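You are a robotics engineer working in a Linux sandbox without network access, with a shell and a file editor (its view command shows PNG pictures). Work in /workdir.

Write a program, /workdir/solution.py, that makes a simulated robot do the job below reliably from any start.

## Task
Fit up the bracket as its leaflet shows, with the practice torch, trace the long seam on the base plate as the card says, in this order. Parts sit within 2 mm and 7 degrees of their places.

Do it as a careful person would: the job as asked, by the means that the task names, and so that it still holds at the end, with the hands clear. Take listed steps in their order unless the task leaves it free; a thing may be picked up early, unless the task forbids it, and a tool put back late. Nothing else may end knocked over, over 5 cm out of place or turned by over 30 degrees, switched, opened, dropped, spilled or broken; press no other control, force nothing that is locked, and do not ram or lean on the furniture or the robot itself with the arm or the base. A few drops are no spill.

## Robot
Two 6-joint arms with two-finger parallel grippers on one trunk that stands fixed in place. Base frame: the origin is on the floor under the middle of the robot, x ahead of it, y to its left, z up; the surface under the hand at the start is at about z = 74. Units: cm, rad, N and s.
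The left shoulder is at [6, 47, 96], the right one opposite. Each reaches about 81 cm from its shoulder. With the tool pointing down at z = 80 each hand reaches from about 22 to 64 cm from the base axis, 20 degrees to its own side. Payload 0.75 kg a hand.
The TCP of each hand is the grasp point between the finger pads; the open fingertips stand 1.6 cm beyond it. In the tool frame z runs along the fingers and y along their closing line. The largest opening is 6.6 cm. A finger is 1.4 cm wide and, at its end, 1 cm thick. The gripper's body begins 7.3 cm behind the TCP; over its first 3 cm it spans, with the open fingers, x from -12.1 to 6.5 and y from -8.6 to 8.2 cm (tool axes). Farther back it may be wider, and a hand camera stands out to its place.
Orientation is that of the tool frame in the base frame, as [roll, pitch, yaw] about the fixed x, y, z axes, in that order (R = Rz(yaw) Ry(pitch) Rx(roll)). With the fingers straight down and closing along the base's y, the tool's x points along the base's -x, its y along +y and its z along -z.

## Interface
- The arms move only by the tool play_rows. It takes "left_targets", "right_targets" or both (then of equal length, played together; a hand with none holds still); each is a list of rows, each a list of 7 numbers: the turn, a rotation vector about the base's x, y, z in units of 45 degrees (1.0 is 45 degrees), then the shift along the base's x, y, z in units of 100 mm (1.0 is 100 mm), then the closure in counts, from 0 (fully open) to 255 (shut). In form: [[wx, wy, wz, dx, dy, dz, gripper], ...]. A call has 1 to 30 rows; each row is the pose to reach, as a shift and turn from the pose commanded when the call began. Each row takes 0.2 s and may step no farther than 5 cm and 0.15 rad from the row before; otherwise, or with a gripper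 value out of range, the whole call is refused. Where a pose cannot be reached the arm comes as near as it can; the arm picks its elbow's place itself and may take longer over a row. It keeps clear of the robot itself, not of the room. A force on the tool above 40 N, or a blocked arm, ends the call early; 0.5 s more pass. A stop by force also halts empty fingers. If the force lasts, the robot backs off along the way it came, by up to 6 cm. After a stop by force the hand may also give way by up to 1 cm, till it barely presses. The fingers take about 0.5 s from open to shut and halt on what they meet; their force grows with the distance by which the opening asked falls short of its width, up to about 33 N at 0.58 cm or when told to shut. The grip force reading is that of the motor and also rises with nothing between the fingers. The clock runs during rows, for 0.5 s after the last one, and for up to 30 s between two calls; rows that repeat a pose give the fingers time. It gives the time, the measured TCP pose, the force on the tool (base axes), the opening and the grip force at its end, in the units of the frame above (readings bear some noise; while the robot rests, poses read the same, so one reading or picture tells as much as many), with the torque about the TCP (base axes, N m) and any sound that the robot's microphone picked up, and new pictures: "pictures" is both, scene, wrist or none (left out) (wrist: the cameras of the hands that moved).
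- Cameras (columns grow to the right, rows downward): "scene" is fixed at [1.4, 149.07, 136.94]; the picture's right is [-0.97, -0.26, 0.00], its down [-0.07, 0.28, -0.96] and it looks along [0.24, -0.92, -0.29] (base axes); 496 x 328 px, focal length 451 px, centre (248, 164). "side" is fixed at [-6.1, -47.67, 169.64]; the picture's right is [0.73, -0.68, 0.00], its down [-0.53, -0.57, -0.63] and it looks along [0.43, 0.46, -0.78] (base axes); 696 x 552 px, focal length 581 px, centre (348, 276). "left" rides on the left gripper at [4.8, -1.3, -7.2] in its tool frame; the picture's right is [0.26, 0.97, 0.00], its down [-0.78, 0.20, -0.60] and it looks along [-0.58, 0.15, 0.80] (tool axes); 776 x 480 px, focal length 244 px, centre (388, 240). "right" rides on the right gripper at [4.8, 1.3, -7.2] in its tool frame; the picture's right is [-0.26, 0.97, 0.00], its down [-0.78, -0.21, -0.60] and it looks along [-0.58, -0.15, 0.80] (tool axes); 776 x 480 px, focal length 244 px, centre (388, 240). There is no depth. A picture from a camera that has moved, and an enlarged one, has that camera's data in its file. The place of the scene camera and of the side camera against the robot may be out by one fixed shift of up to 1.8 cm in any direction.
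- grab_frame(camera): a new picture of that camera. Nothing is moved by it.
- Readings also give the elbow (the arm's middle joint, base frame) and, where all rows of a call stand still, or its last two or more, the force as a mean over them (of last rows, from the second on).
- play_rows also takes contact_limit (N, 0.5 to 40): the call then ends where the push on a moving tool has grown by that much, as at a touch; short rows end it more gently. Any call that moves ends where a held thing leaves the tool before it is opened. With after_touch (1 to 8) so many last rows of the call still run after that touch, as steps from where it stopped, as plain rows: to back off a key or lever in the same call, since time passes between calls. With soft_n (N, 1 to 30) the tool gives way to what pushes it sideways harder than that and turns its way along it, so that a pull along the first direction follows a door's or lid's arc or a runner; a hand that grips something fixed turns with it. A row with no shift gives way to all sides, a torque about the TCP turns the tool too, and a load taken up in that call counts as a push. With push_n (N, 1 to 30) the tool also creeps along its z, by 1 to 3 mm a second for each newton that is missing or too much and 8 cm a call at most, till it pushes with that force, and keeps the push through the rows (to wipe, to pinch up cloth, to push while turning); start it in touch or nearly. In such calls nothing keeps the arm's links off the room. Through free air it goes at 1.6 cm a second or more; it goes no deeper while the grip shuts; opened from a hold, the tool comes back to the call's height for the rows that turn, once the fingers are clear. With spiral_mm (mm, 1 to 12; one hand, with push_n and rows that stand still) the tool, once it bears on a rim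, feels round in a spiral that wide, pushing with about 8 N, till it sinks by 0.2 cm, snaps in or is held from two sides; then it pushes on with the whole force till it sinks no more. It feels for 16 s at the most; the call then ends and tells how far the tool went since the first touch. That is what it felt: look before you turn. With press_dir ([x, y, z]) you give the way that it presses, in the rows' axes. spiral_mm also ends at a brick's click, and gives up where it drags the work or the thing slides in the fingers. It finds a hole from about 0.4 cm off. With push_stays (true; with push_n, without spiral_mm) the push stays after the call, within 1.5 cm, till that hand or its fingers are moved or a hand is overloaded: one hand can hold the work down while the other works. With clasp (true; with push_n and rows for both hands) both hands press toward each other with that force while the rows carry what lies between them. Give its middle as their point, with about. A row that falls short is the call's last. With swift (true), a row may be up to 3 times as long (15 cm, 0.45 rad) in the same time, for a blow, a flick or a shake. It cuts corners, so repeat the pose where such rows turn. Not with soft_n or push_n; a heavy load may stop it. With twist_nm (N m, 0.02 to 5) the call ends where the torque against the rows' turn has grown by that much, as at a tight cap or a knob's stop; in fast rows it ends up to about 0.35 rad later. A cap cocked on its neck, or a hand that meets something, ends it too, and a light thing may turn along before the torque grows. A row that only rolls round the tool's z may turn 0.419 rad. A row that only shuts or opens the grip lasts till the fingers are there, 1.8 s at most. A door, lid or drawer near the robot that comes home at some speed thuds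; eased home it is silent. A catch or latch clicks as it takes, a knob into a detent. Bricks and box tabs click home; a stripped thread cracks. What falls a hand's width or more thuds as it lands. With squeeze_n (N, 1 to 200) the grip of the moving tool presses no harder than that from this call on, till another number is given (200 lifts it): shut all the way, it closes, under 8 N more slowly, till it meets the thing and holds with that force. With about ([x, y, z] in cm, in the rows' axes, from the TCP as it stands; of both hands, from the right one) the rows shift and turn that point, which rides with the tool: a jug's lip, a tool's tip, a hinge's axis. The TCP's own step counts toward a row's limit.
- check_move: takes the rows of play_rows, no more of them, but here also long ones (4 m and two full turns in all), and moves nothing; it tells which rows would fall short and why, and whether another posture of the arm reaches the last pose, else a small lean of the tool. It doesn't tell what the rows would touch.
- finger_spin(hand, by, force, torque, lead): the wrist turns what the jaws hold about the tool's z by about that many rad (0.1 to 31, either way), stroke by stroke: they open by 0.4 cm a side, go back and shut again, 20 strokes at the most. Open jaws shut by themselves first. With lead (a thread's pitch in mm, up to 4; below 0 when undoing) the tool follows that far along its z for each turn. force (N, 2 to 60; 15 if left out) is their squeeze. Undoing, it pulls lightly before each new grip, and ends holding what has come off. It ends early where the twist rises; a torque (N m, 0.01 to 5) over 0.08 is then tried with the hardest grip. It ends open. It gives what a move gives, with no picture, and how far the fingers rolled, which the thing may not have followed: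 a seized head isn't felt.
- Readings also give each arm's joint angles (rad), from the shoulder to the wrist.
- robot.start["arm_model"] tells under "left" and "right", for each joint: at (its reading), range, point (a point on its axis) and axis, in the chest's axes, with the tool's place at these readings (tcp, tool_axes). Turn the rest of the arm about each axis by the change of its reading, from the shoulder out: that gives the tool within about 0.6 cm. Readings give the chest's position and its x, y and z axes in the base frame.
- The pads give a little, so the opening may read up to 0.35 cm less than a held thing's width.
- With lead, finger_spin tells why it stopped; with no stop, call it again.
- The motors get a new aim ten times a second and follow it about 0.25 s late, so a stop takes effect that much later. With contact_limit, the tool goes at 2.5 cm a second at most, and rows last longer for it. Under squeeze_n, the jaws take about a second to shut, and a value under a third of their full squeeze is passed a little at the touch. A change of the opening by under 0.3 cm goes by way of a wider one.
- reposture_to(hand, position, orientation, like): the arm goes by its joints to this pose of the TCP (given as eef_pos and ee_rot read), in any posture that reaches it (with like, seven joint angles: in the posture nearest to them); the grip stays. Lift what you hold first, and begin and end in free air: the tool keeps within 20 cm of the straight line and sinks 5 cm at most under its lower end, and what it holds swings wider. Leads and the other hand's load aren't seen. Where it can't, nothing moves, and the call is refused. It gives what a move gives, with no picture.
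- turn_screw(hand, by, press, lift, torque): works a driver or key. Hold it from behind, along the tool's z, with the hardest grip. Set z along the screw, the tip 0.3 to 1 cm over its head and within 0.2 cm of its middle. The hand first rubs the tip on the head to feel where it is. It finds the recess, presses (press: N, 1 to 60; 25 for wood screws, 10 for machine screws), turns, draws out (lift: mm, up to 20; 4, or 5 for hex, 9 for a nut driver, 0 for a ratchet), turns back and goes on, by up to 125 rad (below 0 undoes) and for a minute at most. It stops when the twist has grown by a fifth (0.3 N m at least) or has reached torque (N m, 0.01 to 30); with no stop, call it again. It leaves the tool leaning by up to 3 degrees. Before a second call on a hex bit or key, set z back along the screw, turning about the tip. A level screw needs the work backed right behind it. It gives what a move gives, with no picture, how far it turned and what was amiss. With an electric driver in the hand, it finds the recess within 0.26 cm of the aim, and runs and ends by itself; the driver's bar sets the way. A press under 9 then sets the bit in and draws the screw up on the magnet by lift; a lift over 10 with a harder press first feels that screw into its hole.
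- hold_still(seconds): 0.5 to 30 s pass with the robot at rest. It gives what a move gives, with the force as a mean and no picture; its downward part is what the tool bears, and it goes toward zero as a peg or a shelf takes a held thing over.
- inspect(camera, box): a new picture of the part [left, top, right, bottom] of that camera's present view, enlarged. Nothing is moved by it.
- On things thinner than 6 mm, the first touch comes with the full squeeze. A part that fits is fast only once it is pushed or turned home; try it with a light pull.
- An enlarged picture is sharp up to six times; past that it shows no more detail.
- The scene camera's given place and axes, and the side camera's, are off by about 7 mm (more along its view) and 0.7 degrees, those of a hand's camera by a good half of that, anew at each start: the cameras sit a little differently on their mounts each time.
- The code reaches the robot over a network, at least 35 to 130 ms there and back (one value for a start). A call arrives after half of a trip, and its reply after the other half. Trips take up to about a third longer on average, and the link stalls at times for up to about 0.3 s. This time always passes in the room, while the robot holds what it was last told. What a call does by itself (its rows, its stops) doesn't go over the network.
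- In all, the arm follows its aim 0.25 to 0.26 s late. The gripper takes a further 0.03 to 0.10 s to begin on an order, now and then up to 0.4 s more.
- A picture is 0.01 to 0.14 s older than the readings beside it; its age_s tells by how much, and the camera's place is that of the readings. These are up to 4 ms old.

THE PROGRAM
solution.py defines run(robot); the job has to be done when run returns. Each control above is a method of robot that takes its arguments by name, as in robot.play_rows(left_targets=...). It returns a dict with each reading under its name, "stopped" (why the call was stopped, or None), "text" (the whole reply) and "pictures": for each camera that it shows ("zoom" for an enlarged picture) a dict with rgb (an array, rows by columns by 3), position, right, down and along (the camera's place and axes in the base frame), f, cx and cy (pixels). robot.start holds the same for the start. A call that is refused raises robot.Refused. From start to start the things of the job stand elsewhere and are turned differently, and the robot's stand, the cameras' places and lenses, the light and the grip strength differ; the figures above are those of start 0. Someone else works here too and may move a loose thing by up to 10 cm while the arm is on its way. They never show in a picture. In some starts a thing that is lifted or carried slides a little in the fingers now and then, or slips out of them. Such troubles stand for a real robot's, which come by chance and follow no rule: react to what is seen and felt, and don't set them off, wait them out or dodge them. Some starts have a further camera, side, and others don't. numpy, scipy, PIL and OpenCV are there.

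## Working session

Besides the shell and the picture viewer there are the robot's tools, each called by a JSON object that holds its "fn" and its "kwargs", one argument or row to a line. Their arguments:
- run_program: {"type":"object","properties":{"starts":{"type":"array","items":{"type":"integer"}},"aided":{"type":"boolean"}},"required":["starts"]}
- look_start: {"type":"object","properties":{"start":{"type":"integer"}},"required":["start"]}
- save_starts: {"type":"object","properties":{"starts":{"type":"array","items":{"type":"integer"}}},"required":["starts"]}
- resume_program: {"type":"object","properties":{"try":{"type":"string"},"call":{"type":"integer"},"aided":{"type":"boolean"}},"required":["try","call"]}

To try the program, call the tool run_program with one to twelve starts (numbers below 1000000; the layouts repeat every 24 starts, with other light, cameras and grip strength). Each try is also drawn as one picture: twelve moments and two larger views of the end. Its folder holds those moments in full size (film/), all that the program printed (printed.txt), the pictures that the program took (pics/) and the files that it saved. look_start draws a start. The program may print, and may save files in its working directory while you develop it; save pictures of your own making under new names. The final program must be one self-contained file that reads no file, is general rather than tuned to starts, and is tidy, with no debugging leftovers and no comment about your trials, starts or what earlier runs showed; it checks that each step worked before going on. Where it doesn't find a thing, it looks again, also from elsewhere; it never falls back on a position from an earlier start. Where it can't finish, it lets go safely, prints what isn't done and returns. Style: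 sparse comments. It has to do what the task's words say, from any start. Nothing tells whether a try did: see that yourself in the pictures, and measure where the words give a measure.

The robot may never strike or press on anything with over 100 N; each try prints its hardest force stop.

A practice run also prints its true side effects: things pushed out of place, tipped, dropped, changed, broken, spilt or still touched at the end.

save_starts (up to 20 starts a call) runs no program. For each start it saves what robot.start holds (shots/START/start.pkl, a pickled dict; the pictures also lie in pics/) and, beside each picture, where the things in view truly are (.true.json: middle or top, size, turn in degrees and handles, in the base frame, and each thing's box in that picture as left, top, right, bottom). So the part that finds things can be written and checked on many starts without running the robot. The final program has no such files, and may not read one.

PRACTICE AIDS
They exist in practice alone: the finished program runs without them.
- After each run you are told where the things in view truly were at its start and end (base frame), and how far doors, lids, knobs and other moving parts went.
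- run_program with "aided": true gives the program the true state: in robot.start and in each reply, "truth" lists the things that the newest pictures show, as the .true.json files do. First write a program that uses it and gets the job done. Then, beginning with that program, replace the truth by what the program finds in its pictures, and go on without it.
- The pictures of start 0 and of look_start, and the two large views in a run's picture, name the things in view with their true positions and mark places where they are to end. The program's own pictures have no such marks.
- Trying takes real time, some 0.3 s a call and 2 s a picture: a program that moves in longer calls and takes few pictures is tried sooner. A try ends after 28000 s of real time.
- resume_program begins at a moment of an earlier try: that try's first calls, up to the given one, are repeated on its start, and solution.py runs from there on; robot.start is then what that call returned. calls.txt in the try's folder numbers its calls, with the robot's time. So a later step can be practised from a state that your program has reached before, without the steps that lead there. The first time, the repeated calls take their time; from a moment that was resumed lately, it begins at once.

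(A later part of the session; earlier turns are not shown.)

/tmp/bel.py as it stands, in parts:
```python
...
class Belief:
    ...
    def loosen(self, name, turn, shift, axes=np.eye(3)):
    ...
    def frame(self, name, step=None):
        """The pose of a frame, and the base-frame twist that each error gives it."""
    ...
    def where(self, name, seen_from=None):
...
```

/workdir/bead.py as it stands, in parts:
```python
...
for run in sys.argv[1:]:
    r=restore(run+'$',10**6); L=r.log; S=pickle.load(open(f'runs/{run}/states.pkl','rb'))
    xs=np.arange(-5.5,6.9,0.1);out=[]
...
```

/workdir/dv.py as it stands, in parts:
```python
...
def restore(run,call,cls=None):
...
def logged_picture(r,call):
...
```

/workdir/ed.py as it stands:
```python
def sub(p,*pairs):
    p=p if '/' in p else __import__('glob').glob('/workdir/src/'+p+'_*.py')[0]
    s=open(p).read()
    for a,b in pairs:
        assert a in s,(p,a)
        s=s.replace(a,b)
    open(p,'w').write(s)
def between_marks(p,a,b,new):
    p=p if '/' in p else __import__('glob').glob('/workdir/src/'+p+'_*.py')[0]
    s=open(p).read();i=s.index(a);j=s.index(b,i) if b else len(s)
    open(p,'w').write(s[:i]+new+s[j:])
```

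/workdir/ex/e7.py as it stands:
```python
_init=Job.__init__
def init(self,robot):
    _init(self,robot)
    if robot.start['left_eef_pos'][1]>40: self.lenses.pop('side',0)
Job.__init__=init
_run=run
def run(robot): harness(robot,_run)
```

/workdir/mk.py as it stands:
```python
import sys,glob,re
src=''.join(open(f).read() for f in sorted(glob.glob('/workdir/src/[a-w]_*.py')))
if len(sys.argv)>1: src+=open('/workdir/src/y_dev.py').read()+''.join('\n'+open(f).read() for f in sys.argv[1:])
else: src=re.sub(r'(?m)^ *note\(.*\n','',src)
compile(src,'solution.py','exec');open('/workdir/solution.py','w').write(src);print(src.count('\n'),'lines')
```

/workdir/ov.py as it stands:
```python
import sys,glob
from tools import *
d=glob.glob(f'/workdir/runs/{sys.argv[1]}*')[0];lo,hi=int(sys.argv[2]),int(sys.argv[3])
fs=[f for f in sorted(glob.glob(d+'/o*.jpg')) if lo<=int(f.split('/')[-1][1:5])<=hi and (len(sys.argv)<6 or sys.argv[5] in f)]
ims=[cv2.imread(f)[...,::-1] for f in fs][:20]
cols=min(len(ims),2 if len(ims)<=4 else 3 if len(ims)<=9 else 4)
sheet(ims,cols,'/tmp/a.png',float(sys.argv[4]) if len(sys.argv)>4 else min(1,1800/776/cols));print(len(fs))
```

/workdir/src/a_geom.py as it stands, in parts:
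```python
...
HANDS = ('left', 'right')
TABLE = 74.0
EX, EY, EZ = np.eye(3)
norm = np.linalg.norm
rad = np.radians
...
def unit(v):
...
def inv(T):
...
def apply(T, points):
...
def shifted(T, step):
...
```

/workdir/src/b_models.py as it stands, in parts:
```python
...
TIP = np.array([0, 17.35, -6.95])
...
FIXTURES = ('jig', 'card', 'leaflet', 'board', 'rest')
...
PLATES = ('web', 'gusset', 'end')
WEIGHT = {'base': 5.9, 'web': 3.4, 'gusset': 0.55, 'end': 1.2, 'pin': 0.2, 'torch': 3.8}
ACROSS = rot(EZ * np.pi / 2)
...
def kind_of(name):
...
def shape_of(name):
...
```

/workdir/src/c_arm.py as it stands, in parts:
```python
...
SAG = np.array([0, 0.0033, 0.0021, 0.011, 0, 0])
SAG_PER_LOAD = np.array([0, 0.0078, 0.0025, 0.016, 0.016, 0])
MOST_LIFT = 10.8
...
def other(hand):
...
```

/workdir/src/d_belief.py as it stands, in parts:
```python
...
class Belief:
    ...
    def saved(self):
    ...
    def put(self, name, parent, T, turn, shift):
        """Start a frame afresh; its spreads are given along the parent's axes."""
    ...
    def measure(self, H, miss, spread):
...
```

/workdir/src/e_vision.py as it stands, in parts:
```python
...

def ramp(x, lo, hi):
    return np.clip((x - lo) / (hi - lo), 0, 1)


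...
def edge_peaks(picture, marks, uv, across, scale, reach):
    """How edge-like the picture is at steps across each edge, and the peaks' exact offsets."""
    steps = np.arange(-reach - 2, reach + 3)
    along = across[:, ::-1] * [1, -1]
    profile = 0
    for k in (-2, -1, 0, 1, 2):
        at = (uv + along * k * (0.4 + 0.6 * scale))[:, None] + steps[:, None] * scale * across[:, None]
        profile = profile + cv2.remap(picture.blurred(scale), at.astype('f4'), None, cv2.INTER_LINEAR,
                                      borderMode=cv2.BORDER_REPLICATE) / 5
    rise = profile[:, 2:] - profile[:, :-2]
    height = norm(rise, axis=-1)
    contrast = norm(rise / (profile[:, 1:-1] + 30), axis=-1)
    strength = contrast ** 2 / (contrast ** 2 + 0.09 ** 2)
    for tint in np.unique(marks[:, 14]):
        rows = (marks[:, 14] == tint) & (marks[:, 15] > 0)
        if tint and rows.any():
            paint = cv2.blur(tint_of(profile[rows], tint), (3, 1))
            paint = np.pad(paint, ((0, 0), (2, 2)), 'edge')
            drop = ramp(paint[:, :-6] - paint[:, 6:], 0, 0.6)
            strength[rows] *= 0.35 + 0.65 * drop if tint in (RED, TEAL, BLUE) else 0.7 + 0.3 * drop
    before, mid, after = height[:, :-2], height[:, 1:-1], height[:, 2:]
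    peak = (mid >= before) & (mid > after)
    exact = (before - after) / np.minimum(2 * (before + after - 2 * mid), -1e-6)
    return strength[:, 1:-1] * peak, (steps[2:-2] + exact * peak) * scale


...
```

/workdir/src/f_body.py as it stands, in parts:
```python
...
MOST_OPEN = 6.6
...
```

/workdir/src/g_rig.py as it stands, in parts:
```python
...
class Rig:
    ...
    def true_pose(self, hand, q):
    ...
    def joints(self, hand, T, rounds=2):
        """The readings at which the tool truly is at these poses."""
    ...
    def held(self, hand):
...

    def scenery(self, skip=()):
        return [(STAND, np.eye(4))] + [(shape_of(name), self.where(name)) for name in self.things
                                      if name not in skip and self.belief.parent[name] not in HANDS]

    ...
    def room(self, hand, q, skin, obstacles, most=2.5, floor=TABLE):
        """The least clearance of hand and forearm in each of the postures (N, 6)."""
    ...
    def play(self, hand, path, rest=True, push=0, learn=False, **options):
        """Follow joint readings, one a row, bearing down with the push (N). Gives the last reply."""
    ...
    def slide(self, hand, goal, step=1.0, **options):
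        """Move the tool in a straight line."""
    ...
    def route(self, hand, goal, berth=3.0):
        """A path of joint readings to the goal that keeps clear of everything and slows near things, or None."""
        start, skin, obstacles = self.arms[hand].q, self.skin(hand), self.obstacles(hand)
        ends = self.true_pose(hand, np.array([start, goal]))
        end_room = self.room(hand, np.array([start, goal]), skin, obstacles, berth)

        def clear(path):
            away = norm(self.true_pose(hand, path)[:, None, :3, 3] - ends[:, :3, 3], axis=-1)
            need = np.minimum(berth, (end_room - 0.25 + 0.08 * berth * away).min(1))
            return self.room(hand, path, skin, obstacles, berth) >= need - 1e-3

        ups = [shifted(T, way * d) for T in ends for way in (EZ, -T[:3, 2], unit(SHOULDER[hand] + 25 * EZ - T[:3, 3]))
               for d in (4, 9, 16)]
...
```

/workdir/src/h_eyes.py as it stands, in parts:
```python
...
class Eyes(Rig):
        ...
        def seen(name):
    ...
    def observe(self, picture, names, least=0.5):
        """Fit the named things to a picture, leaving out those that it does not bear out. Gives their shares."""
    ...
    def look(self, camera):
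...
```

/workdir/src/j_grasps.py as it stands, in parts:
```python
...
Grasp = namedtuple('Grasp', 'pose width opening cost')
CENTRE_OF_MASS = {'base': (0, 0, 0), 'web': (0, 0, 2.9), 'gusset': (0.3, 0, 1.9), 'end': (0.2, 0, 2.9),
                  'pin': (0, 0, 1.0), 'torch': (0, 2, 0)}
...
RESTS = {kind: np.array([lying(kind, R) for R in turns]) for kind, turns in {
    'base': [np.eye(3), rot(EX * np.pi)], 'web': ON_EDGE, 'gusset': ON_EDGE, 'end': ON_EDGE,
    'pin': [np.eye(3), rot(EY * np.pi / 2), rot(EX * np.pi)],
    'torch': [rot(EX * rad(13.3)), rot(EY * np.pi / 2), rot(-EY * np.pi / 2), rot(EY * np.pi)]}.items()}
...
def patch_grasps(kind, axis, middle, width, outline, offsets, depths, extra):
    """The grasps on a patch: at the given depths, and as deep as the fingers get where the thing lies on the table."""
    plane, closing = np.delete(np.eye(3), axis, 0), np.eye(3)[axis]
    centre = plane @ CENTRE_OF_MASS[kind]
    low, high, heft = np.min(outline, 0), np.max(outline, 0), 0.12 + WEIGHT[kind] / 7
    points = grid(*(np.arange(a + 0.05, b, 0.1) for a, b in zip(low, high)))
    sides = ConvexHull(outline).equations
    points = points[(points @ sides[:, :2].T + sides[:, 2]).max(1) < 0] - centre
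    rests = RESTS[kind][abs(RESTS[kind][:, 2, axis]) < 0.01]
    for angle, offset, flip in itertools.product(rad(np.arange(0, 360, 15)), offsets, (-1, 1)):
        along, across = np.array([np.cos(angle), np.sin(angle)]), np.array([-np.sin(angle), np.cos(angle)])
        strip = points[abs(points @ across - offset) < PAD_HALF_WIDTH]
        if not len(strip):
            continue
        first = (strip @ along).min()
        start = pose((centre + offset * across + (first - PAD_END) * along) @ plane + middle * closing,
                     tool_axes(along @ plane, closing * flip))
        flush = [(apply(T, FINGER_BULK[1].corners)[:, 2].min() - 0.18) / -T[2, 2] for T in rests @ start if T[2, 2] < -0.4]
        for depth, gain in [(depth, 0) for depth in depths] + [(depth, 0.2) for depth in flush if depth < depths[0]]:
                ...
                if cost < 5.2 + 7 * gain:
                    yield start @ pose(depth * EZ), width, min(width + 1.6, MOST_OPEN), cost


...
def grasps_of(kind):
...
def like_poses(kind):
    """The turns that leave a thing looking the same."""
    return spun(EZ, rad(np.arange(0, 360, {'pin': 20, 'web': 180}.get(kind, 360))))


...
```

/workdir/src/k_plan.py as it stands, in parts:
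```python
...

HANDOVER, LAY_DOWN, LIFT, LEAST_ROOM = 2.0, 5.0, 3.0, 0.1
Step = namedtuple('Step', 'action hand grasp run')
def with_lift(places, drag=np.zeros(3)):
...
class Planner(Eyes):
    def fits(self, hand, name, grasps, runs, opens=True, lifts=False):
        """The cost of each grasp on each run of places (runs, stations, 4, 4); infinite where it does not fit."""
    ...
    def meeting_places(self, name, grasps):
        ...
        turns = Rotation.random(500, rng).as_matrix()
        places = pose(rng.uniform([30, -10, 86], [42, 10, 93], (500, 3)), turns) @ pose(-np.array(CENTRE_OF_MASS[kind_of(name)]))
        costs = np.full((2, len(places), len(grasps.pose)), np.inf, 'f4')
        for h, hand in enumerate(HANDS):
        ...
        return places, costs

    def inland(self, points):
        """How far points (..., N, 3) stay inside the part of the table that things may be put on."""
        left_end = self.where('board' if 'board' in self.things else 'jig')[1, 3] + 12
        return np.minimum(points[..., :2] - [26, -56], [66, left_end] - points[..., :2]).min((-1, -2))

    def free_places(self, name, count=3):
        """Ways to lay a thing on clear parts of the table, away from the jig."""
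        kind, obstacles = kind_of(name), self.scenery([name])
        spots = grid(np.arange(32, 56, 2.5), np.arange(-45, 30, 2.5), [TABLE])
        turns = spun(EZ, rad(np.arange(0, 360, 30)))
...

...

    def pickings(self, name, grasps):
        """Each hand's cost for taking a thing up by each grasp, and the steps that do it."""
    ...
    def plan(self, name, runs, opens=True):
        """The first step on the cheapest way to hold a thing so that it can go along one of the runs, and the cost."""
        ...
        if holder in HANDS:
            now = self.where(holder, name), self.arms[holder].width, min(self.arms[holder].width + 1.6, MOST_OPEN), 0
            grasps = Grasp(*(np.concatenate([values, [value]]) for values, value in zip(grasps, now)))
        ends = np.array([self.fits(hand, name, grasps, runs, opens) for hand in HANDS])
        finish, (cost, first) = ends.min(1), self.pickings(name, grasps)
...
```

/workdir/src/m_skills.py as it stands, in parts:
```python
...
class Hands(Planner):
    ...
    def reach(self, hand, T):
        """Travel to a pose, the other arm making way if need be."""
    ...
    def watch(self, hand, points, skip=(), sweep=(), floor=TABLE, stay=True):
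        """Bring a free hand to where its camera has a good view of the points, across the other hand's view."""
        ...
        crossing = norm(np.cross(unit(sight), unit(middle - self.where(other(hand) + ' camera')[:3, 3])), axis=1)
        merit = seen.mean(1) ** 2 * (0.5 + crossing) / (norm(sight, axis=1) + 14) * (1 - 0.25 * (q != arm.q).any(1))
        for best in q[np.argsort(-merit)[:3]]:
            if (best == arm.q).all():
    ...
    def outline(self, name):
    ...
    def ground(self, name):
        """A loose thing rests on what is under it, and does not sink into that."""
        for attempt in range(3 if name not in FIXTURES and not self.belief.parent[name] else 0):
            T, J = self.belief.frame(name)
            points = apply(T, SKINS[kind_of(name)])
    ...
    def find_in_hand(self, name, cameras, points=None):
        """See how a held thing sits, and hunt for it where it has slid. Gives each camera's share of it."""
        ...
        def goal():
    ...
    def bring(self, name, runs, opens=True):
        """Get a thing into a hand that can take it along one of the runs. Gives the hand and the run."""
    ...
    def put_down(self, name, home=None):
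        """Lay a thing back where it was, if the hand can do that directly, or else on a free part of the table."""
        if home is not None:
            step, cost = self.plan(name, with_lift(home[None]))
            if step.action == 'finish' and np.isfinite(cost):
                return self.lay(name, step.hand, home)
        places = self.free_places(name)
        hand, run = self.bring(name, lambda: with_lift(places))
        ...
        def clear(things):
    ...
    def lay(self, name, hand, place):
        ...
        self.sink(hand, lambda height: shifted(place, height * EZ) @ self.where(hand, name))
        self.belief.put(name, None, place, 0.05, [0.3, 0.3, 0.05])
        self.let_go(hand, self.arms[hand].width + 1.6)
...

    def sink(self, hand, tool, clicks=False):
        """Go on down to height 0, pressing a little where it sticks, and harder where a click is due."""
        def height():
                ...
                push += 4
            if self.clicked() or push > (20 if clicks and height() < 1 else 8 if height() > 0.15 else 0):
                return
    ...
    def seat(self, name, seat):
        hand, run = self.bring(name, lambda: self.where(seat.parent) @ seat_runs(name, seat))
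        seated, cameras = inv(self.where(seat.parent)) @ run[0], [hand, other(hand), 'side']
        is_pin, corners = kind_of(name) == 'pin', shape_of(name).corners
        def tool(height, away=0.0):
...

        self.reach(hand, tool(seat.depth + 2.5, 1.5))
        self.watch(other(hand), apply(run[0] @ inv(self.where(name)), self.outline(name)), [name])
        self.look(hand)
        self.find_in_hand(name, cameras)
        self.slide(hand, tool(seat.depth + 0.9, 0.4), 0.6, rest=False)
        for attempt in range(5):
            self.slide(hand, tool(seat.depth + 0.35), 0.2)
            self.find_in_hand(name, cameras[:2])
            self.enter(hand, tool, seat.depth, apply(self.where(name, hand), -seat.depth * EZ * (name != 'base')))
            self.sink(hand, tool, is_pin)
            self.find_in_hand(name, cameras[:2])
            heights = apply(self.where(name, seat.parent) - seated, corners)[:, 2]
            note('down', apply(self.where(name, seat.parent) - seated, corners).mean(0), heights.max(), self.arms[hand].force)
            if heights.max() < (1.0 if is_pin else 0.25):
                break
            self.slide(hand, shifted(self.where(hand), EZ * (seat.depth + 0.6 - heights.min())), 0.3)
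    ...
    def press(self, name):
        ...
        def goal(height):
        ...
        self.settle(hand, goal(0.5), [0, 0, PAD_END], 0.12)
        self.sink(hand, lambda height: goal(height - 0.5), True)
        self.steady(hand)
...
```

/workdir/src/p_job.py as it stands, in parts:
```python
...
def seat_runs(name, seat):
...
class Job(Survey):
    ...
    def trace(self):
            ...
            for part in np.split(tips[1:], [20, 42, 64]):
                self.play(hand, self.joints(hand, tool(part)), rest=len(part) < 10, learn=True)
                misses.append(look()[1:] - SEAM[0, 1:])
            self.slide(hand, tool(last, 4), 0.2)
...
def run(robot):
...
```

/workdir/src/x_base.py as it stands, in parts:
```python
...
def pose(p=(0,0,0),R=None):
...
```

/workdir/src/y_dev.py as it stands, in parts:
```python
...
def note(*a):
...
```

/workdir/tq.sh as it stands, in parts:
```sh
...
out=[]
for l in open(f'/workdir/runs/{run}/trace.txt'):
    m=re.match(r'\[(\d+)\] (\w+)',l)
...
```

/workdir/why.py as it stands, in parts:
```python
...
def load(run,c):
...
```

View /tmp/a.png

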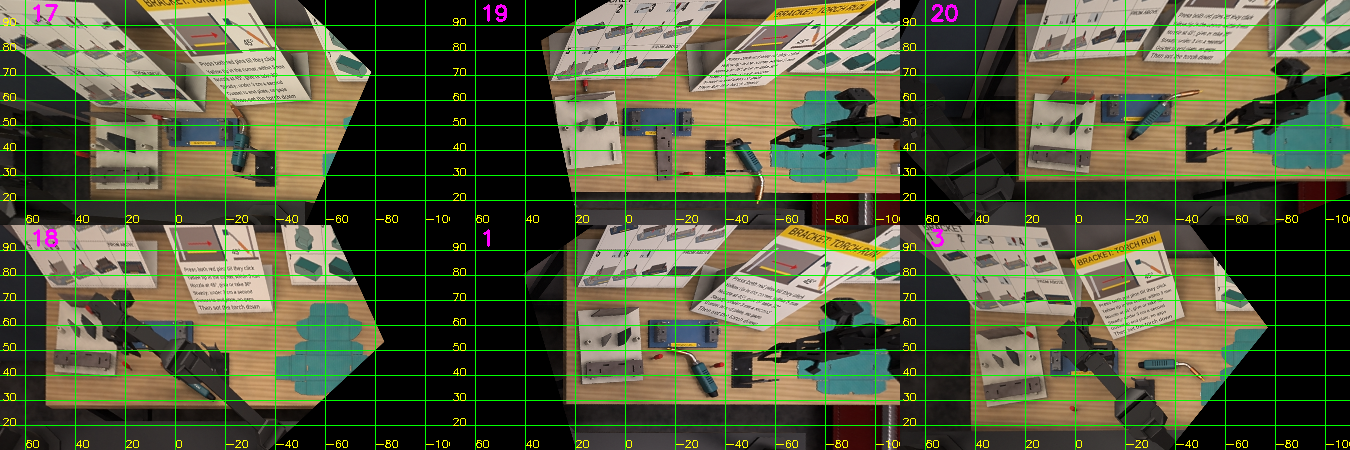

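```bash
cd /workdir && cat > /tmp/e1.py <<'E'
import sys; sys.path.insert(0,'/workdir')
from ed import *
sub('j',("{'pin': 20, 'web': 180}.get(kind, 360)","20 if kind == 'pin' else 360"))
between_marks('k',"    def inland(","    def free_places(","")
sub('g',("    def scenery(self",'''    def inland(self, points):
        """How far points (..., N, 3) stay inside the free part of the bench, which lies round the jig."""
        places = points[..., :2] - self.where('jig')[:2, 3]
        return np.minimum(places - BENCH[0], BENCH[1] - places).min((-1, -2))

    def scenery(self'''),
('''        def clear(path):
            away = norm(self.true_pose(hand, path)[:, None, :3, 3] - ends[:, :3, 3], axis=-1)
            need = np.minimum(berth, (end_room - 0.25 + 0.08 * berth * away).min(1))
            return self.room(hand, path, skin, obstacles, berth) >= need - 1e-3
''','''        def clear(path):
            tools = self.true_pose(hand, path)[:, None, :3, 3]
            need = np.minimum(berth, (end_room - 0.25 + 0.08 * berth * norm(tools - ends[:, :3, 3], axis=-1)).min(1))
            over_bench = not self.held(hand) or self.inland(tools) > min(self.inland(ends[:, :3, 3]) - 1.5, 10) - 5 * (3 - berth)
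            return (self.room(hand, path, skin, obstacles, berth) >= need - 1e-3) & over_bench
'''),
('''"""A path of joint readings to the goal that keeps clear of everything and slows near things, or None."""''',
 '''"""A path of joint readings that keeps clear of everything, slows near things and keeps a load over the bench, or None."""'''))
sub('a',("TABLE = 74.0\n","TABLE = 74.0\nBENCH = np.array([[-27, -44], [16, 45]])\n"))
sub('k',("""        places = pose(rng.uniform([30, -10, 86], [42, 10, 93], (500, 3)), turns) @ pose(-np.array(CENTRE_OF_MASS[kind_of(name)]))
""","""        nearest = max(30, self.where('jig')[0, 3] + BENCH[0, 0] + 9)
        places = pose(rng.uniform([nearest, -10, 86], [nearest + 9, 10, 93], (500, 3)), turns) @ pose(-np.array(CENTRE_OF_MASS[kind_of(name)]))
"""),
("np.arange(32, 56, 2.5), np.arange(-45, 30, 2.5), [TABLE])","np.arange(29.5, 56, 2.5), np.arange(-45, 30, 2.5), [TABLE + 0.5 * (name in PLATES)])"),
('"""Ways to lay a thing on clear parts of the table, away from the jig."""','"""Ways to lay a thing on clear parts of the table, away from the jig. A thin plate is let go just above it."""'))
sub('m',("""        for attempt in range(3 if name not in FIXTURES and not self.belief.parent[name] else 0):
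""","""        if name in FIXTURES or self.belief.parent[name]:
            return
        up = self.where(name)[:3, :3] @ RESTS[kind_of(name)][0, 2, :3]
        if name in ('base', *PLATES) and np.ptp((shape_of(name).corners @ self.where(name)[:3, :3].T)[:, :2] @ up[:2]) < 0.35 < abs(up[2]):
            self.belief.loosen(name, 0.02, 0)
            self.belief.measure(self.belief.frame(name)[1][:2], np.cross(up, EZ * up[2])[:2], 0.002)
        for attempt in range(3):
"""),('"""A loose thing rests on what is under it, and does not sink into that."""','"""A loose thing rests on what is under it and does not sink into that. A plate that is nearly level is level."""'),
("self.belief.put(name, None, place, 0.05, [0.3, 0.3, 0.05])","self.belief.put(name, None, shifted(place, -0.5 * (name in PLATES) * EZ), 0.05, [0.3, 0.3, 0.05])"))
E
python3 /tmp/e1.py && cat > /tmp/t.py <<'E'
import sys,time; sys.path.insert(0,'/workdir')
from dv import *
import dv; dv.note=lambda *a:None
r=restore('032_start19',291);print(r.where('web')[:3],len(r.pickings('web',grasps_of('web'))[1]))
r.ground('web');print(r.where('web')[:3],len(r.pickings('web',grasps_of('web'))[1]))
r=restore('032_start20',238);t=time.time();s,c=r.plan('web',with_lift(r.free_places('web')));print(c,s.action,s.grasp.width,s.grasp.cost,s.grasp.pose[:3,3],s.run[0][:3,3],time.time()-t)
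r=restore('032_start20',256);s,c=r.plan('web',with_lift(r.free_places('web')));print(c,s.action,s.run[0][:3,3])
q=r.route('right',r.joints('right',s.run[1]@r.where('right','web')))
T=r.true_pose('right',q[::4])@r.where('web','right');print(apply(T,[0,0,3]).round(0).tolist())
E
python3 /tmp/t.py 2>&1 | cut -c1-260;  ./tq.sh 032_start21 405 495 gusset | grep -v "^\[[0-9]*\] \(travel\|watch\|fine\|slide\|hunt \)" | cut -c1-125 | head -48
```

```text
[[ -0.5    0.    -0.87  36.95]
 [  0.87  -0.    -0.5  -23.56]
 [ -0.    -1.    -0.    74.17]] 0
[[ -0.5   -0.    -0.87  36.95]
 [  0.87  -0.    -0.5  -23.56]
 [  0.    -1.     0.    74.23]] 22
5.674606056875561 pass 6.0 3.674606056875561 [0.   1.53 3.  ] [ 39.3  -10.36  90.29] 2.195019006729126
0.0 finish [ 37.4  -30.    74.75]
[[34.0, -5.0, 91.0], [34.0, -6.0, 91.0], [34.0, -7.0, 90.0], [33.0, -8.0, 90.0], [33.0, -10.0, 89.0], [34.0, -13.0, 89.0], [37.0, -17.0, 89.0], [40.0, -22.0, 89.0], [37.0, -27.0, 82.0], [35.0, -29.0, 79.0]]
[412] see right x1.0 gusset:0.73/0.03
[414] see right x1.5 gusset:0.78/0.12
[414] see left x3.0 gusset:0.48/0.13
[418] see right x1.5 gusset:0.90/0.08
[418] see left x3.1 gusset:0.47/0.06
[420] over [0.07 0.03 0.3 ]
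[422] sink 0 0.43 [-3.9 -5.2 9.3]
[423] sink 4 0.45 [-1.8 -1.9 17.4]
[424] sink 8 0.45 [-2.3 -5.2 25.7]
[426] see right x1.5 gusset:0.92/0.06
[426] see left x3.1 gusset:0.42/0.05
[426] hunted gusset {'right': 0.91, 'left': 0.41} None
[426] down [-0.15 0.09 0.42] 0.45134016081751005 [-2.3 -5.2 25.7]
[430] see right x1.5 gusset:0.87/0.08
[430] see left x3.1 gusset:0.31/0.03
[430] hunted gusset {'right': 0.87, 'left': 0.31} None
[436] over [0.04 0.22 0.52]
[438] sink 0 1.13 [-2.2 1.7 17.8]
[439] sink 4 1.11 [-0.5 0.9 22.5]
[440] sink 8 1.01 [-1.6 -0.8 30.4]
[442] see right x1.5 gusset:0.87/0.02
[442] see left x3.1 gusset:0.31/0.05
[442] hunted gusset {'right': 0.87, 'left': 0.30} [0.49, 0.96]
[442] down [-0.22 0.17 0.79] 0.8629017264338747 [-1.6 -0.8 30.4]
[446] see right x1.5 gusset:0.89/0.17
[446] see left x3.1 gusset:0.29/0.05
[446] hunted gusset {'right': 0.88, 'left': 0.28} None
[452] over [-0.06 0.57 1.29]
[454] sink 0 1.75 [-2.1 2.9 4.2]
[455] sink 0 1.8 [-8. -1.8 19. ]
[456] sink 4 1.79 [-3.3 -2.7 22.3]
[457] sink 8 1.64 [-2. -2.1 30.1]
[458] sink 8 1.64 [-5.1 -3.4 32.4]
[460] see right x1.5 gusset:0.89/0.02
[460] see left x3.1 gusset:0.27/0.03
[460] hunted gusset {'right': 0.89, 'left': 0.27} [0.61, 0.81]
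[460] down [0.03 0.02 1.73] 1.8279425183771176 [-5.1 -3.4 32.4]
[464] see right x1.5 gusset:0.86/0.07
[464] see left x3.2 gusset:0.53/0.03
[470] over [0.11 0.05 0.21]
[472] sink 0 0.92 [-0.5 -1.3 17.7]
[473] sink 4 0.77 [ 3.1 -1.1 22. ]
[474] sink 4 0.78 [ 0.1 -3.4 23.2]
[475] sink 8 0.78 [-0.4 -1.4 29.3]
[477] see right x1.5 gusset:0.88/0.06
[477] see left x3.1 gusset:0.58/0.02
[477] down [-0.25 0.14 0.71] 0.7201968597372844 [-0.4 -1.4 29.3]
[481] see right x1.5 gusset:0.81/0.04
```

```bash
cd /workdir && cat > /tmp/e1.py <<'E'
import sys; sys.path.insert(0,'/workdir')
from ed import *
sub('k',("TABLE + 0.5 * (name in PLATES)","TABLE + LET_FALL * (name in PLATES)"),("HANDOVER, LAY_DOWN, LIFT, LEAST_ROOM = 2.0, 5.0, 3.0, 0.1","HANDOVER, LAY_DOWN, LIFT, LET_FALL, LEAST_ROOM = 2.0, 5.0, 3.0, 0.7, 0.1"))
sub('m',("-0.5 * (name in PLATES) * EZ","-LET_FALL * (name in PLATES) * EZ"))
sub('j',("width, min(width + 1.6, MOST_OPEN), cost\n","width, min(width + 1.6, MOST_OPEN), cost + 6 * gain\n"))
E
python3 /tmp/e1.py; python3 ov.py 032_start21 413 418 0.8; cat > /tmp/t.py <<'E'
import sys,time; sys.path.insert(0,'/workdir')
from dv import *
for c in (364,412,418,426,442):
    r=restore('032_start21',c+1);tr={x['name']:x for x in r.log[c][2].get('truth') or []}
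    for n,k in (('base','base plate'),('web','web plate'),('gusset','small gusset')):
        if k in tr:
            p=apply(r.where(n),shape_of(n).corners);print(c,n,(p.min(0)+p.max(0))/2-tr[k]['centre'],tr[k]['tilt'],end=' | ')
    print()
E
python3 /tmp/t.py
```

```text
4
364 base [-1.06 -0.05 -0.11] 0 | 364 web [-1.1  -0.03 -0.07] 0 | 364 gusset [-0.74  0.09 -0.13] 0 | 
412 base [-1.08 -0.05 -0.11] 0 | 412 web [-1.11 -0.03 -0.08] 0 | 412 gusset [-1.28  0.09 -0.01] 3 | 
418 base [-1.11 -0.08 -0.11] 0 | 418 web [-1.14 -0.05 -0.09] 1 | 418 gusset [-0.93 -0.02 -0.25] 2 | 
426 base [-1.11 -0.1  -0.11] 0 | 426 web [-1.15 -0.08 -0.09] 0 | 426 gusset [ 0.11 -0.06 -0.24] 1 | 
442 base [-1.12 -0.12 -0.11] 0 | 442 web [-1.17 -0.09 -0.09] 0 | 442 gusset [-1.07 -0.07 -0.06] 1 | 
```

View /tmp/a.png

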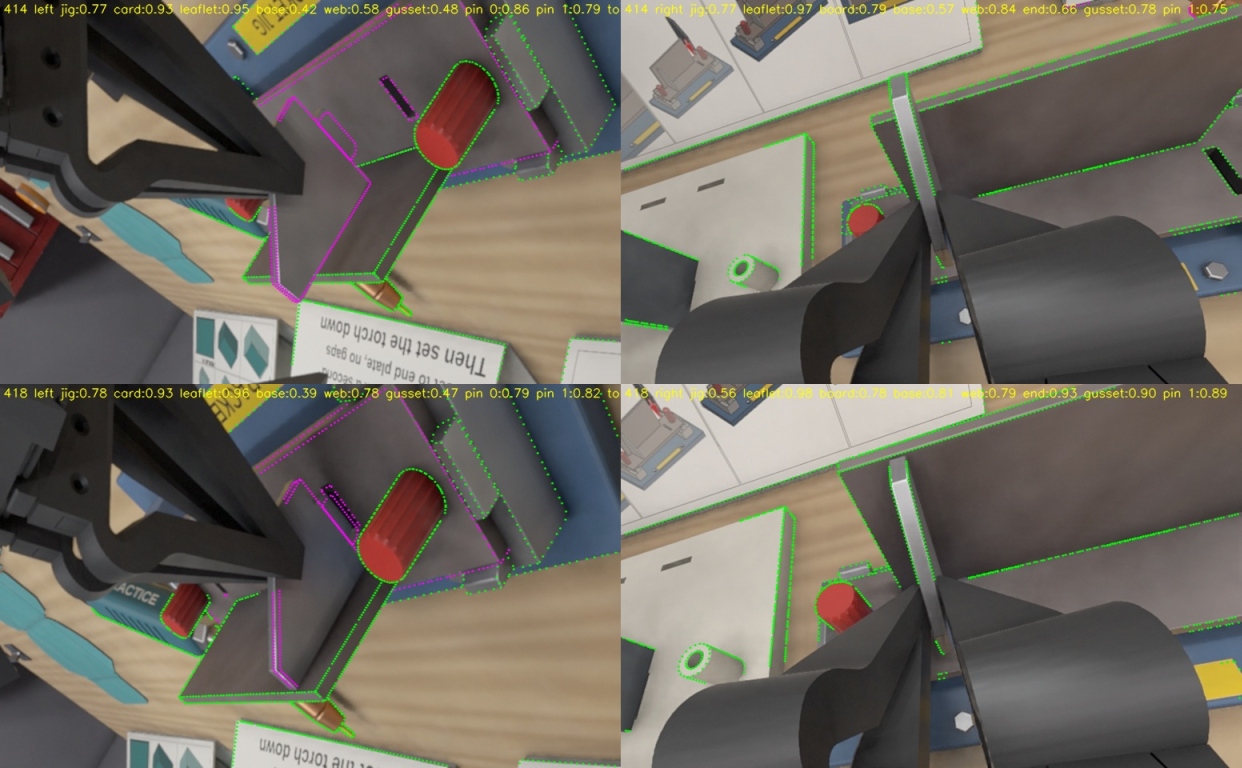

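```bash
cd /workdir && sed -i 's/contrast \*\* 2 + 0.09 \*\* 2/contrast ** 2 + FAINT ** 2/; s/^def ramp(x, lo, hi):/FAINT = 0.09\n\n\ndef ramp(x, lo, hi):/' src/e_vision.py && cat > /tmp/t.py <<'E'
import sys,time,re; sys.path.insert(0,'/workdir')
from dv import *
import dv; dv.note=lambda *a:None
rng=np.random.default_rng(0);res={}
for run in ('032_start21','032_start5','032_start15','031_start18','032_start19','031_start23'):
    r=restore(run,100);S=pickle.load(open(f'runs/{run}/states.pkl','rb'))
    calls=[c for c in S if c>60 and r.log[c][0]=='inspect' and r.log[c][1]['camera']!='side' and any(k>c for k in S)]
    for c in rng.choice(calls,14,replace=False):
        s=S[min(k for k in S if k>c)]
        if any(abs(s['arms'][h]['q']-S[c]['arms'][h]['q']).max()>1e-6 for h in HANDS): s=S[c]
        r.belief.restore(s['belief']);r.belief.P=r.belief.P.astype(float);r.things=s['things']
        for h in HANDS: r.arms[h].__dict__.update(s['arms'][h])
        p=logged_picture(r,c);base=r.belief.saved()
        for n in ('base','web','gusset','end'):
            if n not in r.things: continue
            for kind,d in (('true',0),('off.4',.4),('off2.5',2.5)):
                off=unit(np.cross(inv(r.where(n,p.camera+' camera'))[:3,3],rng.normal(size=3)))*d
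                row=[]
                for f in (.09,.06,.04):
                    dv.FAINT=f;r.belief.restore(base);r.belief.local[n]=r.belief.local[n]@pose(off);r.belief.loosen(n,.01,.06)
                    row.append(r.observe(p,[n]).get(n))
                if None not in row: res.setdefault(kind,[]).append(row)
            r.belief.restore(base)
for k,v in res.items(): print(k,len(v),np.percentile(v,[5,15,50,85,95],axis=0).T.round(2).tolist())
seq={}
for f in glob.glob('runs/03[012]*/trace.txt'):
    step=None;cur=[]
    for l in open(f):
        if 'STEP' in l: step=l.split()[2]
        m=re.match(r'\[\d+\] sink (\d+) (\S+)',l)
        if m: cur.append((int(m[1]),float(m[2])))
        elif ' over ' in l: cur=[]
        elif ' down ' in l and step in PLATES+('base',) and cur and cur[0][1]>0.3: seq.setdefault(step,[]).append(' '.join(f'{p}:{h:.2f}' for p,h in cur).replace('0.','.'))
for k,v in seq.items(): print(k,' | '.join(v[:11]))
E
python3 /tmp/t.py 2>&1 | cut -c1-420
```

```text
true 205 [[0.66, 0.74, 0.84, 0.91, 0.94], [0.71, 0.78, 0.88, 0.93, 0.96], [0.75, 0.81, 0.9, 0.95, 0.97]]
off.4 205 [[0.46, 0.6, 0.79, 0.88, 0.93], [0.48, 0.64, 0.82, 0.9, 0.94], [0.53, 0.67, 0.84, 0.91, 0.95]]
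off2.5 203 [[0.04, 0.09, 0.2, 0.41, 0.58], [0.07, 0.13, 0.25, 0.45, 0.59], [0.14, 0.18, 0.3, 0.49, 0.6]]
base 0:.41 0:.38 4:.34 8:-.10 | 0:.32 0:-.01 0:-.05 | 0:.34 0:.05 0:-.02 | 0:.58 0:.33 0:.04 0:-.01 | 0:.42 4:.19 4:-.01 | 0:.48 0:.46 4:.46 8:.42 | 0:.57 0:.08 0:.01 | 0:.74 4:.18 4:-.04 | 0:.63 0:.54 4:.01 | 0:.51 0:.43 4:.00 | 0:.69 0:.58 4:.02
web 0:.57 4:.56 8:.56 | 0:.43 4:.25 4:.25 8:.18 | 0:.57 4:.55 8:.53 | 0:.40 0:.08 0:.08 | 0:.32 0:.20 0:.08 0:.07 | 0:.33 0:.24 4:.02
gusset 0:.43 4:.45 8:.45 | 0:1.13 4:1.11 8:1.01 | 0:1.75 0:1.80 4:1.79 8:1.64 8:1.64 | 0:.92 4:.77 4:.78 8:.78 | 0:.90 4:.90 8:.84 | 0:.34 0:.12 0:.07 | 0:.31 0:.05 0:.05 | 0:.38 0:.30 4:.29 8:.26
end 0:.32 0:.08 0:.05
```

```bash
cd /workdir && cat > /tmp/e1.py <<'E'
import sys; sys.path.insert(0,'/workdir')
from ed import *
sub('e',("FAINT = 0.09\n\n\n",""),("FAINT ** 2","0.06 ** 2"))
sub('k',("""            now = self.where(holder, name), self.arms[holder].width, min(self.arms[holder].width + 1.6, MOST_OPEN), 0
            grasps = Grasp(*(np.concatenate([values, [value]]) for values, value in zip(grasps, now)))
""","""            grasps = Grasp(*map(np.concatenate, zip(grasps, self.hold_on(name))))
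"""),
("    def pickings(self",'''    def hold_on(self, name):
        """The grasp by which a thing is held now."""
        hand = self.belief.parent[name]
        width = np.array([self.arms[hand].width])
        return Grasp(self.where(hand, name)[None], width, np.minimum(width + 1.6, MOST_OPEN), np.zeros(1))

    def can_go(self, name, runs):
        return np.isfinite(self.fits(self.belief.parent[name], name, self.hold_on(name), runs)).any()

    def pickings(self'''))
sub('m',("""        if home is not None:
            step, cost = self.plan(name, with_lift(home[None]))
            if step.action == 'finish' and np.isfinite(cost):
                return self.lay(name, step.hand, home)
""","""        if home is not None and self.can_go(name, with_lift(home[None])):
            return self.lay(name, self.belief.parent[name], home)
"""),
("    def sink(self, hand, tool, clicks=False):","    def sink(self, hand, tool, force=4, clicks=False):"),
("else 8 if height() > 0.15 else 0","else force if height() > 0.15 else 0"),
("goal(height - 0.5), True)","goal(height - 0.5), 8, True)"),
("self.sink(hand, tool, is_pin)","self.sink(hand, tool, 4 if name in PLATES else 8, is_pin)"),
("""        merit = seen.mean(1) ** 2 * (0.5 + crossing) / (norm(sight, axis=1) + 14) * (1 - 0.25 * (q != arm.q).any(1))
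""","""        change = norm(unit(sight) - unit(middle - self.where(hand + ' camera')[:3, 3]), axis=1)
        merit = seen.mean(1) ** 2 * (0.5 + crossing) / (norm(sight, axis=1) + 14)
        merit *= 1 - 0.25 * (q != arm.q).any(1) if stay else ramp(change, 0, 0.6)
"""),
("""        hand, run = self.bring(name, lambda: self.where(seat.parent) @ seat_runs(name, seat))
""","""        def runs():
            return self.where(seat.parent) @ seat_runs(name, seat)

        hand, run = self.bring(name, runs)
"""),
("""        self.reach(hand, tool(seat.depth + 2.5, 1.5))
        self.watch(other(hand), apply(run[0] @ inv(self.where(name)), self.outline(name)), [name])
        self.look(hand)
        self.find_in_hand(name, cameras)
        self.slide(hand, tool(seat.depth + 0.9, 0.4), 0.6, rest=False)
        for attempt in range(5):
            self.slide(hand, tool(seat.depth + 0.35), 0.2)
            self.find_in_hand(name, cameras[:2])
""","""        self.reach(hand, tool(seat.depth + 2.5, 1.5))
        points = apply(run[0] @ inv(self.where(name)), self.outline(name))
        self.watch(other(hand), points, [name])
        self.look(hand)
        self.find_in_hand(name, cameras)
        for attempt in range(5):
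            if not self.can_go(name, runs()):
                return self.slide(hand, shifted(self.where(hand), LIFT * EZ))
            self.slide(hand, tool(seat.depth + 0.9, 0.4), 0.6, rest=False)
            self.slide(hand, tool(seat.depth + 0.35), 0.2)
            if self.find_in_hand(name, cameras[:2]).get(other(hand), 0) < 0.5 or attempt in (2, 4):
                self.watch(other(hand), points, [name], stay=False)
                self.look(other(hand))
                self.find_in_hand(name, cameras[:2])
"""))
E
python3 /tmp/e1.py; ./tq.sh 032_start5 85 236 base | grep -v "^\[[0-9]*\] \(travel\|watch\|fine\|slide\|grip\|see left\|see right\|hunt \)" | cut -c1-120 | head -40; for r in 14 15 5; do grep -h " tip \| misses\| bead" runs/032_start$r/trace.txt | sed 's/\[[0-9]*\] //;s/tip //' | tr '\n' ' ' | sed 's/  */ /g' | cut -c1-430; echo; done
```

```text
[95] sink 0 0.51 [-2.9 3.6 -1.5]
[96] sink 0 0.26 [-1.3 1.9 1.6]
[97] sink 0 0.29 [-2.1 4.3 3.2]
[98] sink 4 0.24 [ 1.1 -3.1 5.2]
[99] sink 8 0.16 [-0.3 2. 14.5]
[105] see side x2.6 base:0.81/0.11
[105] plan pin 1 0.9 pick right w1.8 c0.9 z[ 0.26 0. -0.97] p[-0.24 0. 1.9 ] (7.4s)
[117] plan pin 1 0.0 finish right w1.6 cinf z[ 0.3 -0. -0.95] p[-0.32 0.02 1.89] (5.2s)
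[128] sink 0 0.17 [1.2 0.7 0.8]
[129] sink 0 -0.12 [-2.4 -5.1 2.7]
[130] sink 0 -0.13 [1. 0. 4.6]
[136] see side x6.0 base:0.82/0.02
[136] plan base 15.9 pick right w5.8 c4.0 z[ 0.26 0. -0.97] p[-1.36 0. 1.61] (6.1s)
[148] hunted base {'right': 0.21} [0.82]
[150] plan base 10.8 pass left w0.6 c3.9 z[-0.87 -0.5 0. ] p[4.54 2.62 0. ] (6.3s)
[160] hunted base {'right': 0.10, 'left': 0.33} [0.91, 0.84]
[172] plan base 4.8 pass right w5.8 c1.6 z[-0.26 0. -0.97] p[0.15 0. 0.57] (1.7s)
[194] plan base 1.0 finish right w5.8 cinf z[-0.25 0. -0.97] p[0.14 0.01 0.51]
[204] see side x3.0 base:0.85/0.03
[212] over [0.05 0.02 0.26]
[214] sink 0 0.4 [-5.3 -4.1 -3.6]
[215] sink 0 0.2 [ 0.3 -0.1 -1.4]
[216] sink 0 0.11 [-6.9 -5. -2.2]
[218] down [-0.05 0.06 0.12] 0.2773166692718383 [-6.9 -5. -2.2]
[228] over [0.29 0.11 0.45]
[230] sink 0 0.43 [ 0. -1.6 -0.7]
[231] sink 0 0.4 [-1.5 -0.8 1.6]
[232] sink 4 -0.01 [ 2.1 1. -3.5]
[234] down [0.05 0. 0. ] 0.04044422944580046 [ 2.1 1. -3.5]
[-3.34 -2.12 4.05] [-4.24 -0.14 2.02] [-4.58 0.44 0.89] [-4.85 1.05 0.51] [-1.83 1.11 0.68] [1.43 1.14 0.74] [4.86 1.25 0.48] [6.25 1.21 0.5 ] misses [0.37 0.45 0.48 0.2 0.24] bead 0.8253968253968254 0.8253968253968254 [-3.31 -1.66 2.57] [-3.99 -0.25 1.68] [-4.7 0.53 1.03] [-4.89 1.18 0.47] [-1.77 1.01 0.51] [1.44 1.12 0.59] [4.86 1.17 0.43] [6.16 1.21 0.45] misses [0.24 0.4 0.37 0.22 0.2 ] bead 0.7619047619047619 0.7619047619

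[-3.03 -2.59 3.56] [-4.29 -0.35 1.85] [-4.62 0.52 0.86] [-4.96 1.15 0.39] [-1.82 1.23 0.9 ] [1.48 1.15 0.67] [4.98 1.18 0.59] [6.21 1.1 0.53] misses [0.22 0.62 0.42 0.33 0.34] bead 1.0 0.7619047619047619 [-3.22 -1.91 2.37] [-4.19 -0.42 1.44] [-4.63 0.4 0.81] [-4.93 1.12 0.51] [-1.91 1.29 0.77] [1.48 1.23 0.71] [4.99 1.24 0.53] [6.24 1.21 0.6 ] misses [0.31 0.48 0.43 0.26 0.33] bead 1.0 1.0 

[-2.89 -1.85 4.36] [-4.46 -0. 1.77] [-4.62 0.62 1.13] [-4.86 1.11 0.46] [-1.6 1.06 0.68] [1.75 1.17 0.53] [4.93 1.15 0.48] [6.27 0.86 0.57] misses [0.28 0.48 0.29 0.27 0.56] bead 0.9365079365079365 0.9365079365079365 [-3.36 -1.27 3.38] [-4.17 -0.09 1.88] [-4.66 0.69 1.07] [-4.94 1.12 0.44] [-1.75 1.09 0.43] [1.71 1.12 0.49] [5.06 1.01 0.51] [6.31 1.1 0.44] misses [0.27 0.29 0.3 0.41 0.29] bead 0.9682539682539683 0.968253968253
```

```bash
cd /workdir && cat > /tmp/t.py <<'E'
import sys,time,re; sys.path.insert(0,'/workdir')
from dv import *
for run in ('032_start15','032_start14','032_start5'):
    L=[int(m[1]) for l in open(f'runs/{run}/trace.txt') if (m:=re.match(r'\[(\d+)\] tip',l))][3:8]
    S=pickle.load(open(f'runs/{run}/states.pkl','rb'));r=restore(run,L[0]);hand=r.belief.parent['torch'];print(run,hand,r.arms[hand].q)
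    for a,b in zip(L,L[1:]):
        c=min(k for k in S if k>a);r=restore(run,c);q=r.arms[hand].q;q0=S[max(k for k in S if k<=a)]['arms'][hand]['q']
        r2=restore(run,b+1);A=r.arms[hand]
        print(' read',apply(r.where('torch','base'),TIP),'seen',apply(r2.where('torch','base'),TIP),'dq',((q-q0)*1e3).round(),'aim-q',((A.aim-q)*1e3).round(),'bias',(A.bias*1e3).round(),'F',A.force)
E
python3 /tmp/t.py 2>&1 | sed 's/  */ /g;s/\. / /g;s/\.\]/]/g' | cut -c1-200
```

```text
032_start15 right [0.53 1.08 1.4 1.8 1.61 2.89]
 read [-1.95 1.27 0.92] seen [-1.95 1.27 0.92] dq [ 5 -144 213 66 -171 -80] aim-q [ 3 -57 6 14 3 2] bias [-0 4 5 -2 -2 5] F [ 3.5 1.3 -6.6]
 read [1.53 1.17 0.69] seen [1.53 1.17 0.69] dq [ 16 -111 158 99 -186 -57] aim-q [ 5 -55 7 17 2 -6] bias [ 1 5 6 1 -4 1] F [ 3.3 1 -6.4]
 read [4.99 1.14 0.54] seen [4.99 1.14 0.54] dq [ 33 -89 114 147 -208 -79] aim-q [ 3 -55 3 8 4 5] bias [ 0 6 5 -1 -4 4] F [ 3.2 0.5 -7.1]
 read [6.25 1.06 0.52] seen [6.25 1.06 0.52] dq [ 15 -27 31 59 -78 -30] aim-q [ -1 -30 -6 7 8 10] bias [-0 7 4 -1 -4 6] F [ 0.1 0.6 -3.7]
032_start14 right [0.64 0.8 1.36 1.32 0.96 0.19]
 read [-1.81 1.05 0.74] seen [-1.81 1.05 0.74] dq [ 54 -77 64 -110 -201 193] aim-q [ 3 -59 -6 2 1 11] bias [ 1 8 1 -2 -1 4] F [ 4 3.4 -5.7]
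 read [1.45 1.12 0.78] seen [1.45 1.12 0.78] dq [ 57 -26 -23 -287 -152 386] aim-q [ 4 -45 -18 -2 -5 8] bias [ 1 9 1 -4 -1 4] F [-0.4 -1.5 -3.6]
 read [4.87 1.21 0.54] seen [4.87 1.21 0.54] dq [ 50 31 -80 -436 -41 504] aim-q [ 4 -12 -18 -3 -4 19] bias [ 1 9 2 -4 -1 9] F [-4.5 -3.8 -1 ]
 read [6.25 1.16 0.57] seen [6.25 1.16 0.57] dq [ 14 19 -40 -157 19 192] aim-q [ 1 -37 -10 1 -4 10] bias [ 1 9 1 -3 0 9] F [ 2.9 2.7 -4 ]
032_start5 left [-0.99 0.64 1.25 -0.27 0.67 -0.93]
 read [-1.59 1.07 0.7 ] seen [-1.59 1.07 0.7 ] dq [ 73 -37 154 -509 -136 586] aim-q [ 2 -44 -4 -5 -5 6] bias [-0 8 -1 1 3 3] F [ 3.6 -3.7 -3.6]
 read [1.75 1.17 0.53] seen [1.75 1.17 0.53] dq [ 96 51 58 -586 91 694] aim-q [ 2 -14 -3 -4 5 2] bias [-1 7 0 4 2 1] F [ 0.6 -1 -2 ]
 read [4.94 1.15 0.51] seen [4.94 1.15 0.51] dq [ 92 131 -71 -231 234 344] aim-q [ 2 -11 -20 -13 8 5] bias [-1 8 -0 4 1 2] F [-4.1 4 -0.3]
 read [6.27 0.85 0.54] seen [6.27 0.85 0.54] dq [ 28 70 -61 -38 98 75] aim-q [ -1 -36 -14 -10 1 -0] bias [-1 9 -2 4 -1 1] F [-0.5 -0.4 -3 ]
```

```bash
cd /workdir && cat > /tmp/t.py <<'E'
import sys,time,re; sys.path.insert(0,'/workdir')
from dv import *
res={}
for f in glob.glob('runs/03[12]*/states.pkl'):
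    S=pickle.load(open(f,'rb'));ks=sorted(S);last={}
    for k in ks:
        s=S[k]
        for h in HANDS:
            held=next((n for n in s['things'] if s['belief']['parent'][n]==h),'none').split()[0]
            if h in last and last[h][0]!=held: res.setdefault(last[h][0],[]).append(last[h][1])
            last[h]=held,s['arms'][h]['bias']
for k,v in res.items(): print(k,len(v),(np.median(v,0)*1e3).round(1),(np.std(v,0)*1e3).round(1))
r=restore('032_start15',440)
print([ (x['name'],x.get('mass'),list(x)) for x in r.log[0][2]['truth'] if 'torch' in x['name']][:1])
E
python3 /tmp/t.py 2>&1 | cut -c1-200
```

```text
none 117 [-0.1 -0.3  1.   0.   0.8  0.1] [1.9 1.9 3.1 2.6 2.4 3.1]
base 20 [0.  5.9 0.6 0.4 0.2 0.3] [0.6 1.9 2.2 1.9 2.1 1.7]
pin 30 [-0.3 -0.5  2.2  0.2 -0.4  1.1] [0.8 1.7 2.8 2.9 1.9 3.3]
web 19 [-0.   2.3  1.9 -0.2 -0.5 -1. ] [0.8 2.2 2.8 2.5 1.5 2.3]
gusset 20 [0.1 0.3 0.1 0.  1.1 0. ] [3.6 2.5 4.1 4.4 2.4 4.9]
end 14 [ 0.1  1.4  0.4 -0.4  1.9 -0.4] [0.7 1.5 2.5 2.5 1.7 3.2]
torch 14 [ 0.   4.8  0.1 -0.1 -1.   0.2] [0.7 2.  2.6 2.2 2.6 2.7]
[('practice torch', None, ['name', 'centre', 'size', 'yaw', 'tilt', 'foot_top_z', 'handles'])]
```

```bash
cd /workdir && cat > /tmp/e1.py <<'E'
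import sys; sys.path.insert(0,'/workdir')
from ed import *
sub('c',("[0, 0.0078, 0.0025, 0.016, 0.016, 0]","[0, 0.0058, 0.0025, 0.016, 0.016, 0]"))
sub('b',("'torch': 3.8}","'torch': 3.4}"))
sub('p',("""                self.play(hand, self.joints(hand, tool(part)), rest=len(part) < 10, learn=True)
""","""                for piece in np.array_split(part, len(part) // 8):
                    self.play(hand, self.joints(hand, tool(piece)), rest=len(part) < 10, learn=True)
"""))
E
python3 /tmp/e1.py; python3 mk.py ex/e7.py
```

```text
2594 lines
```

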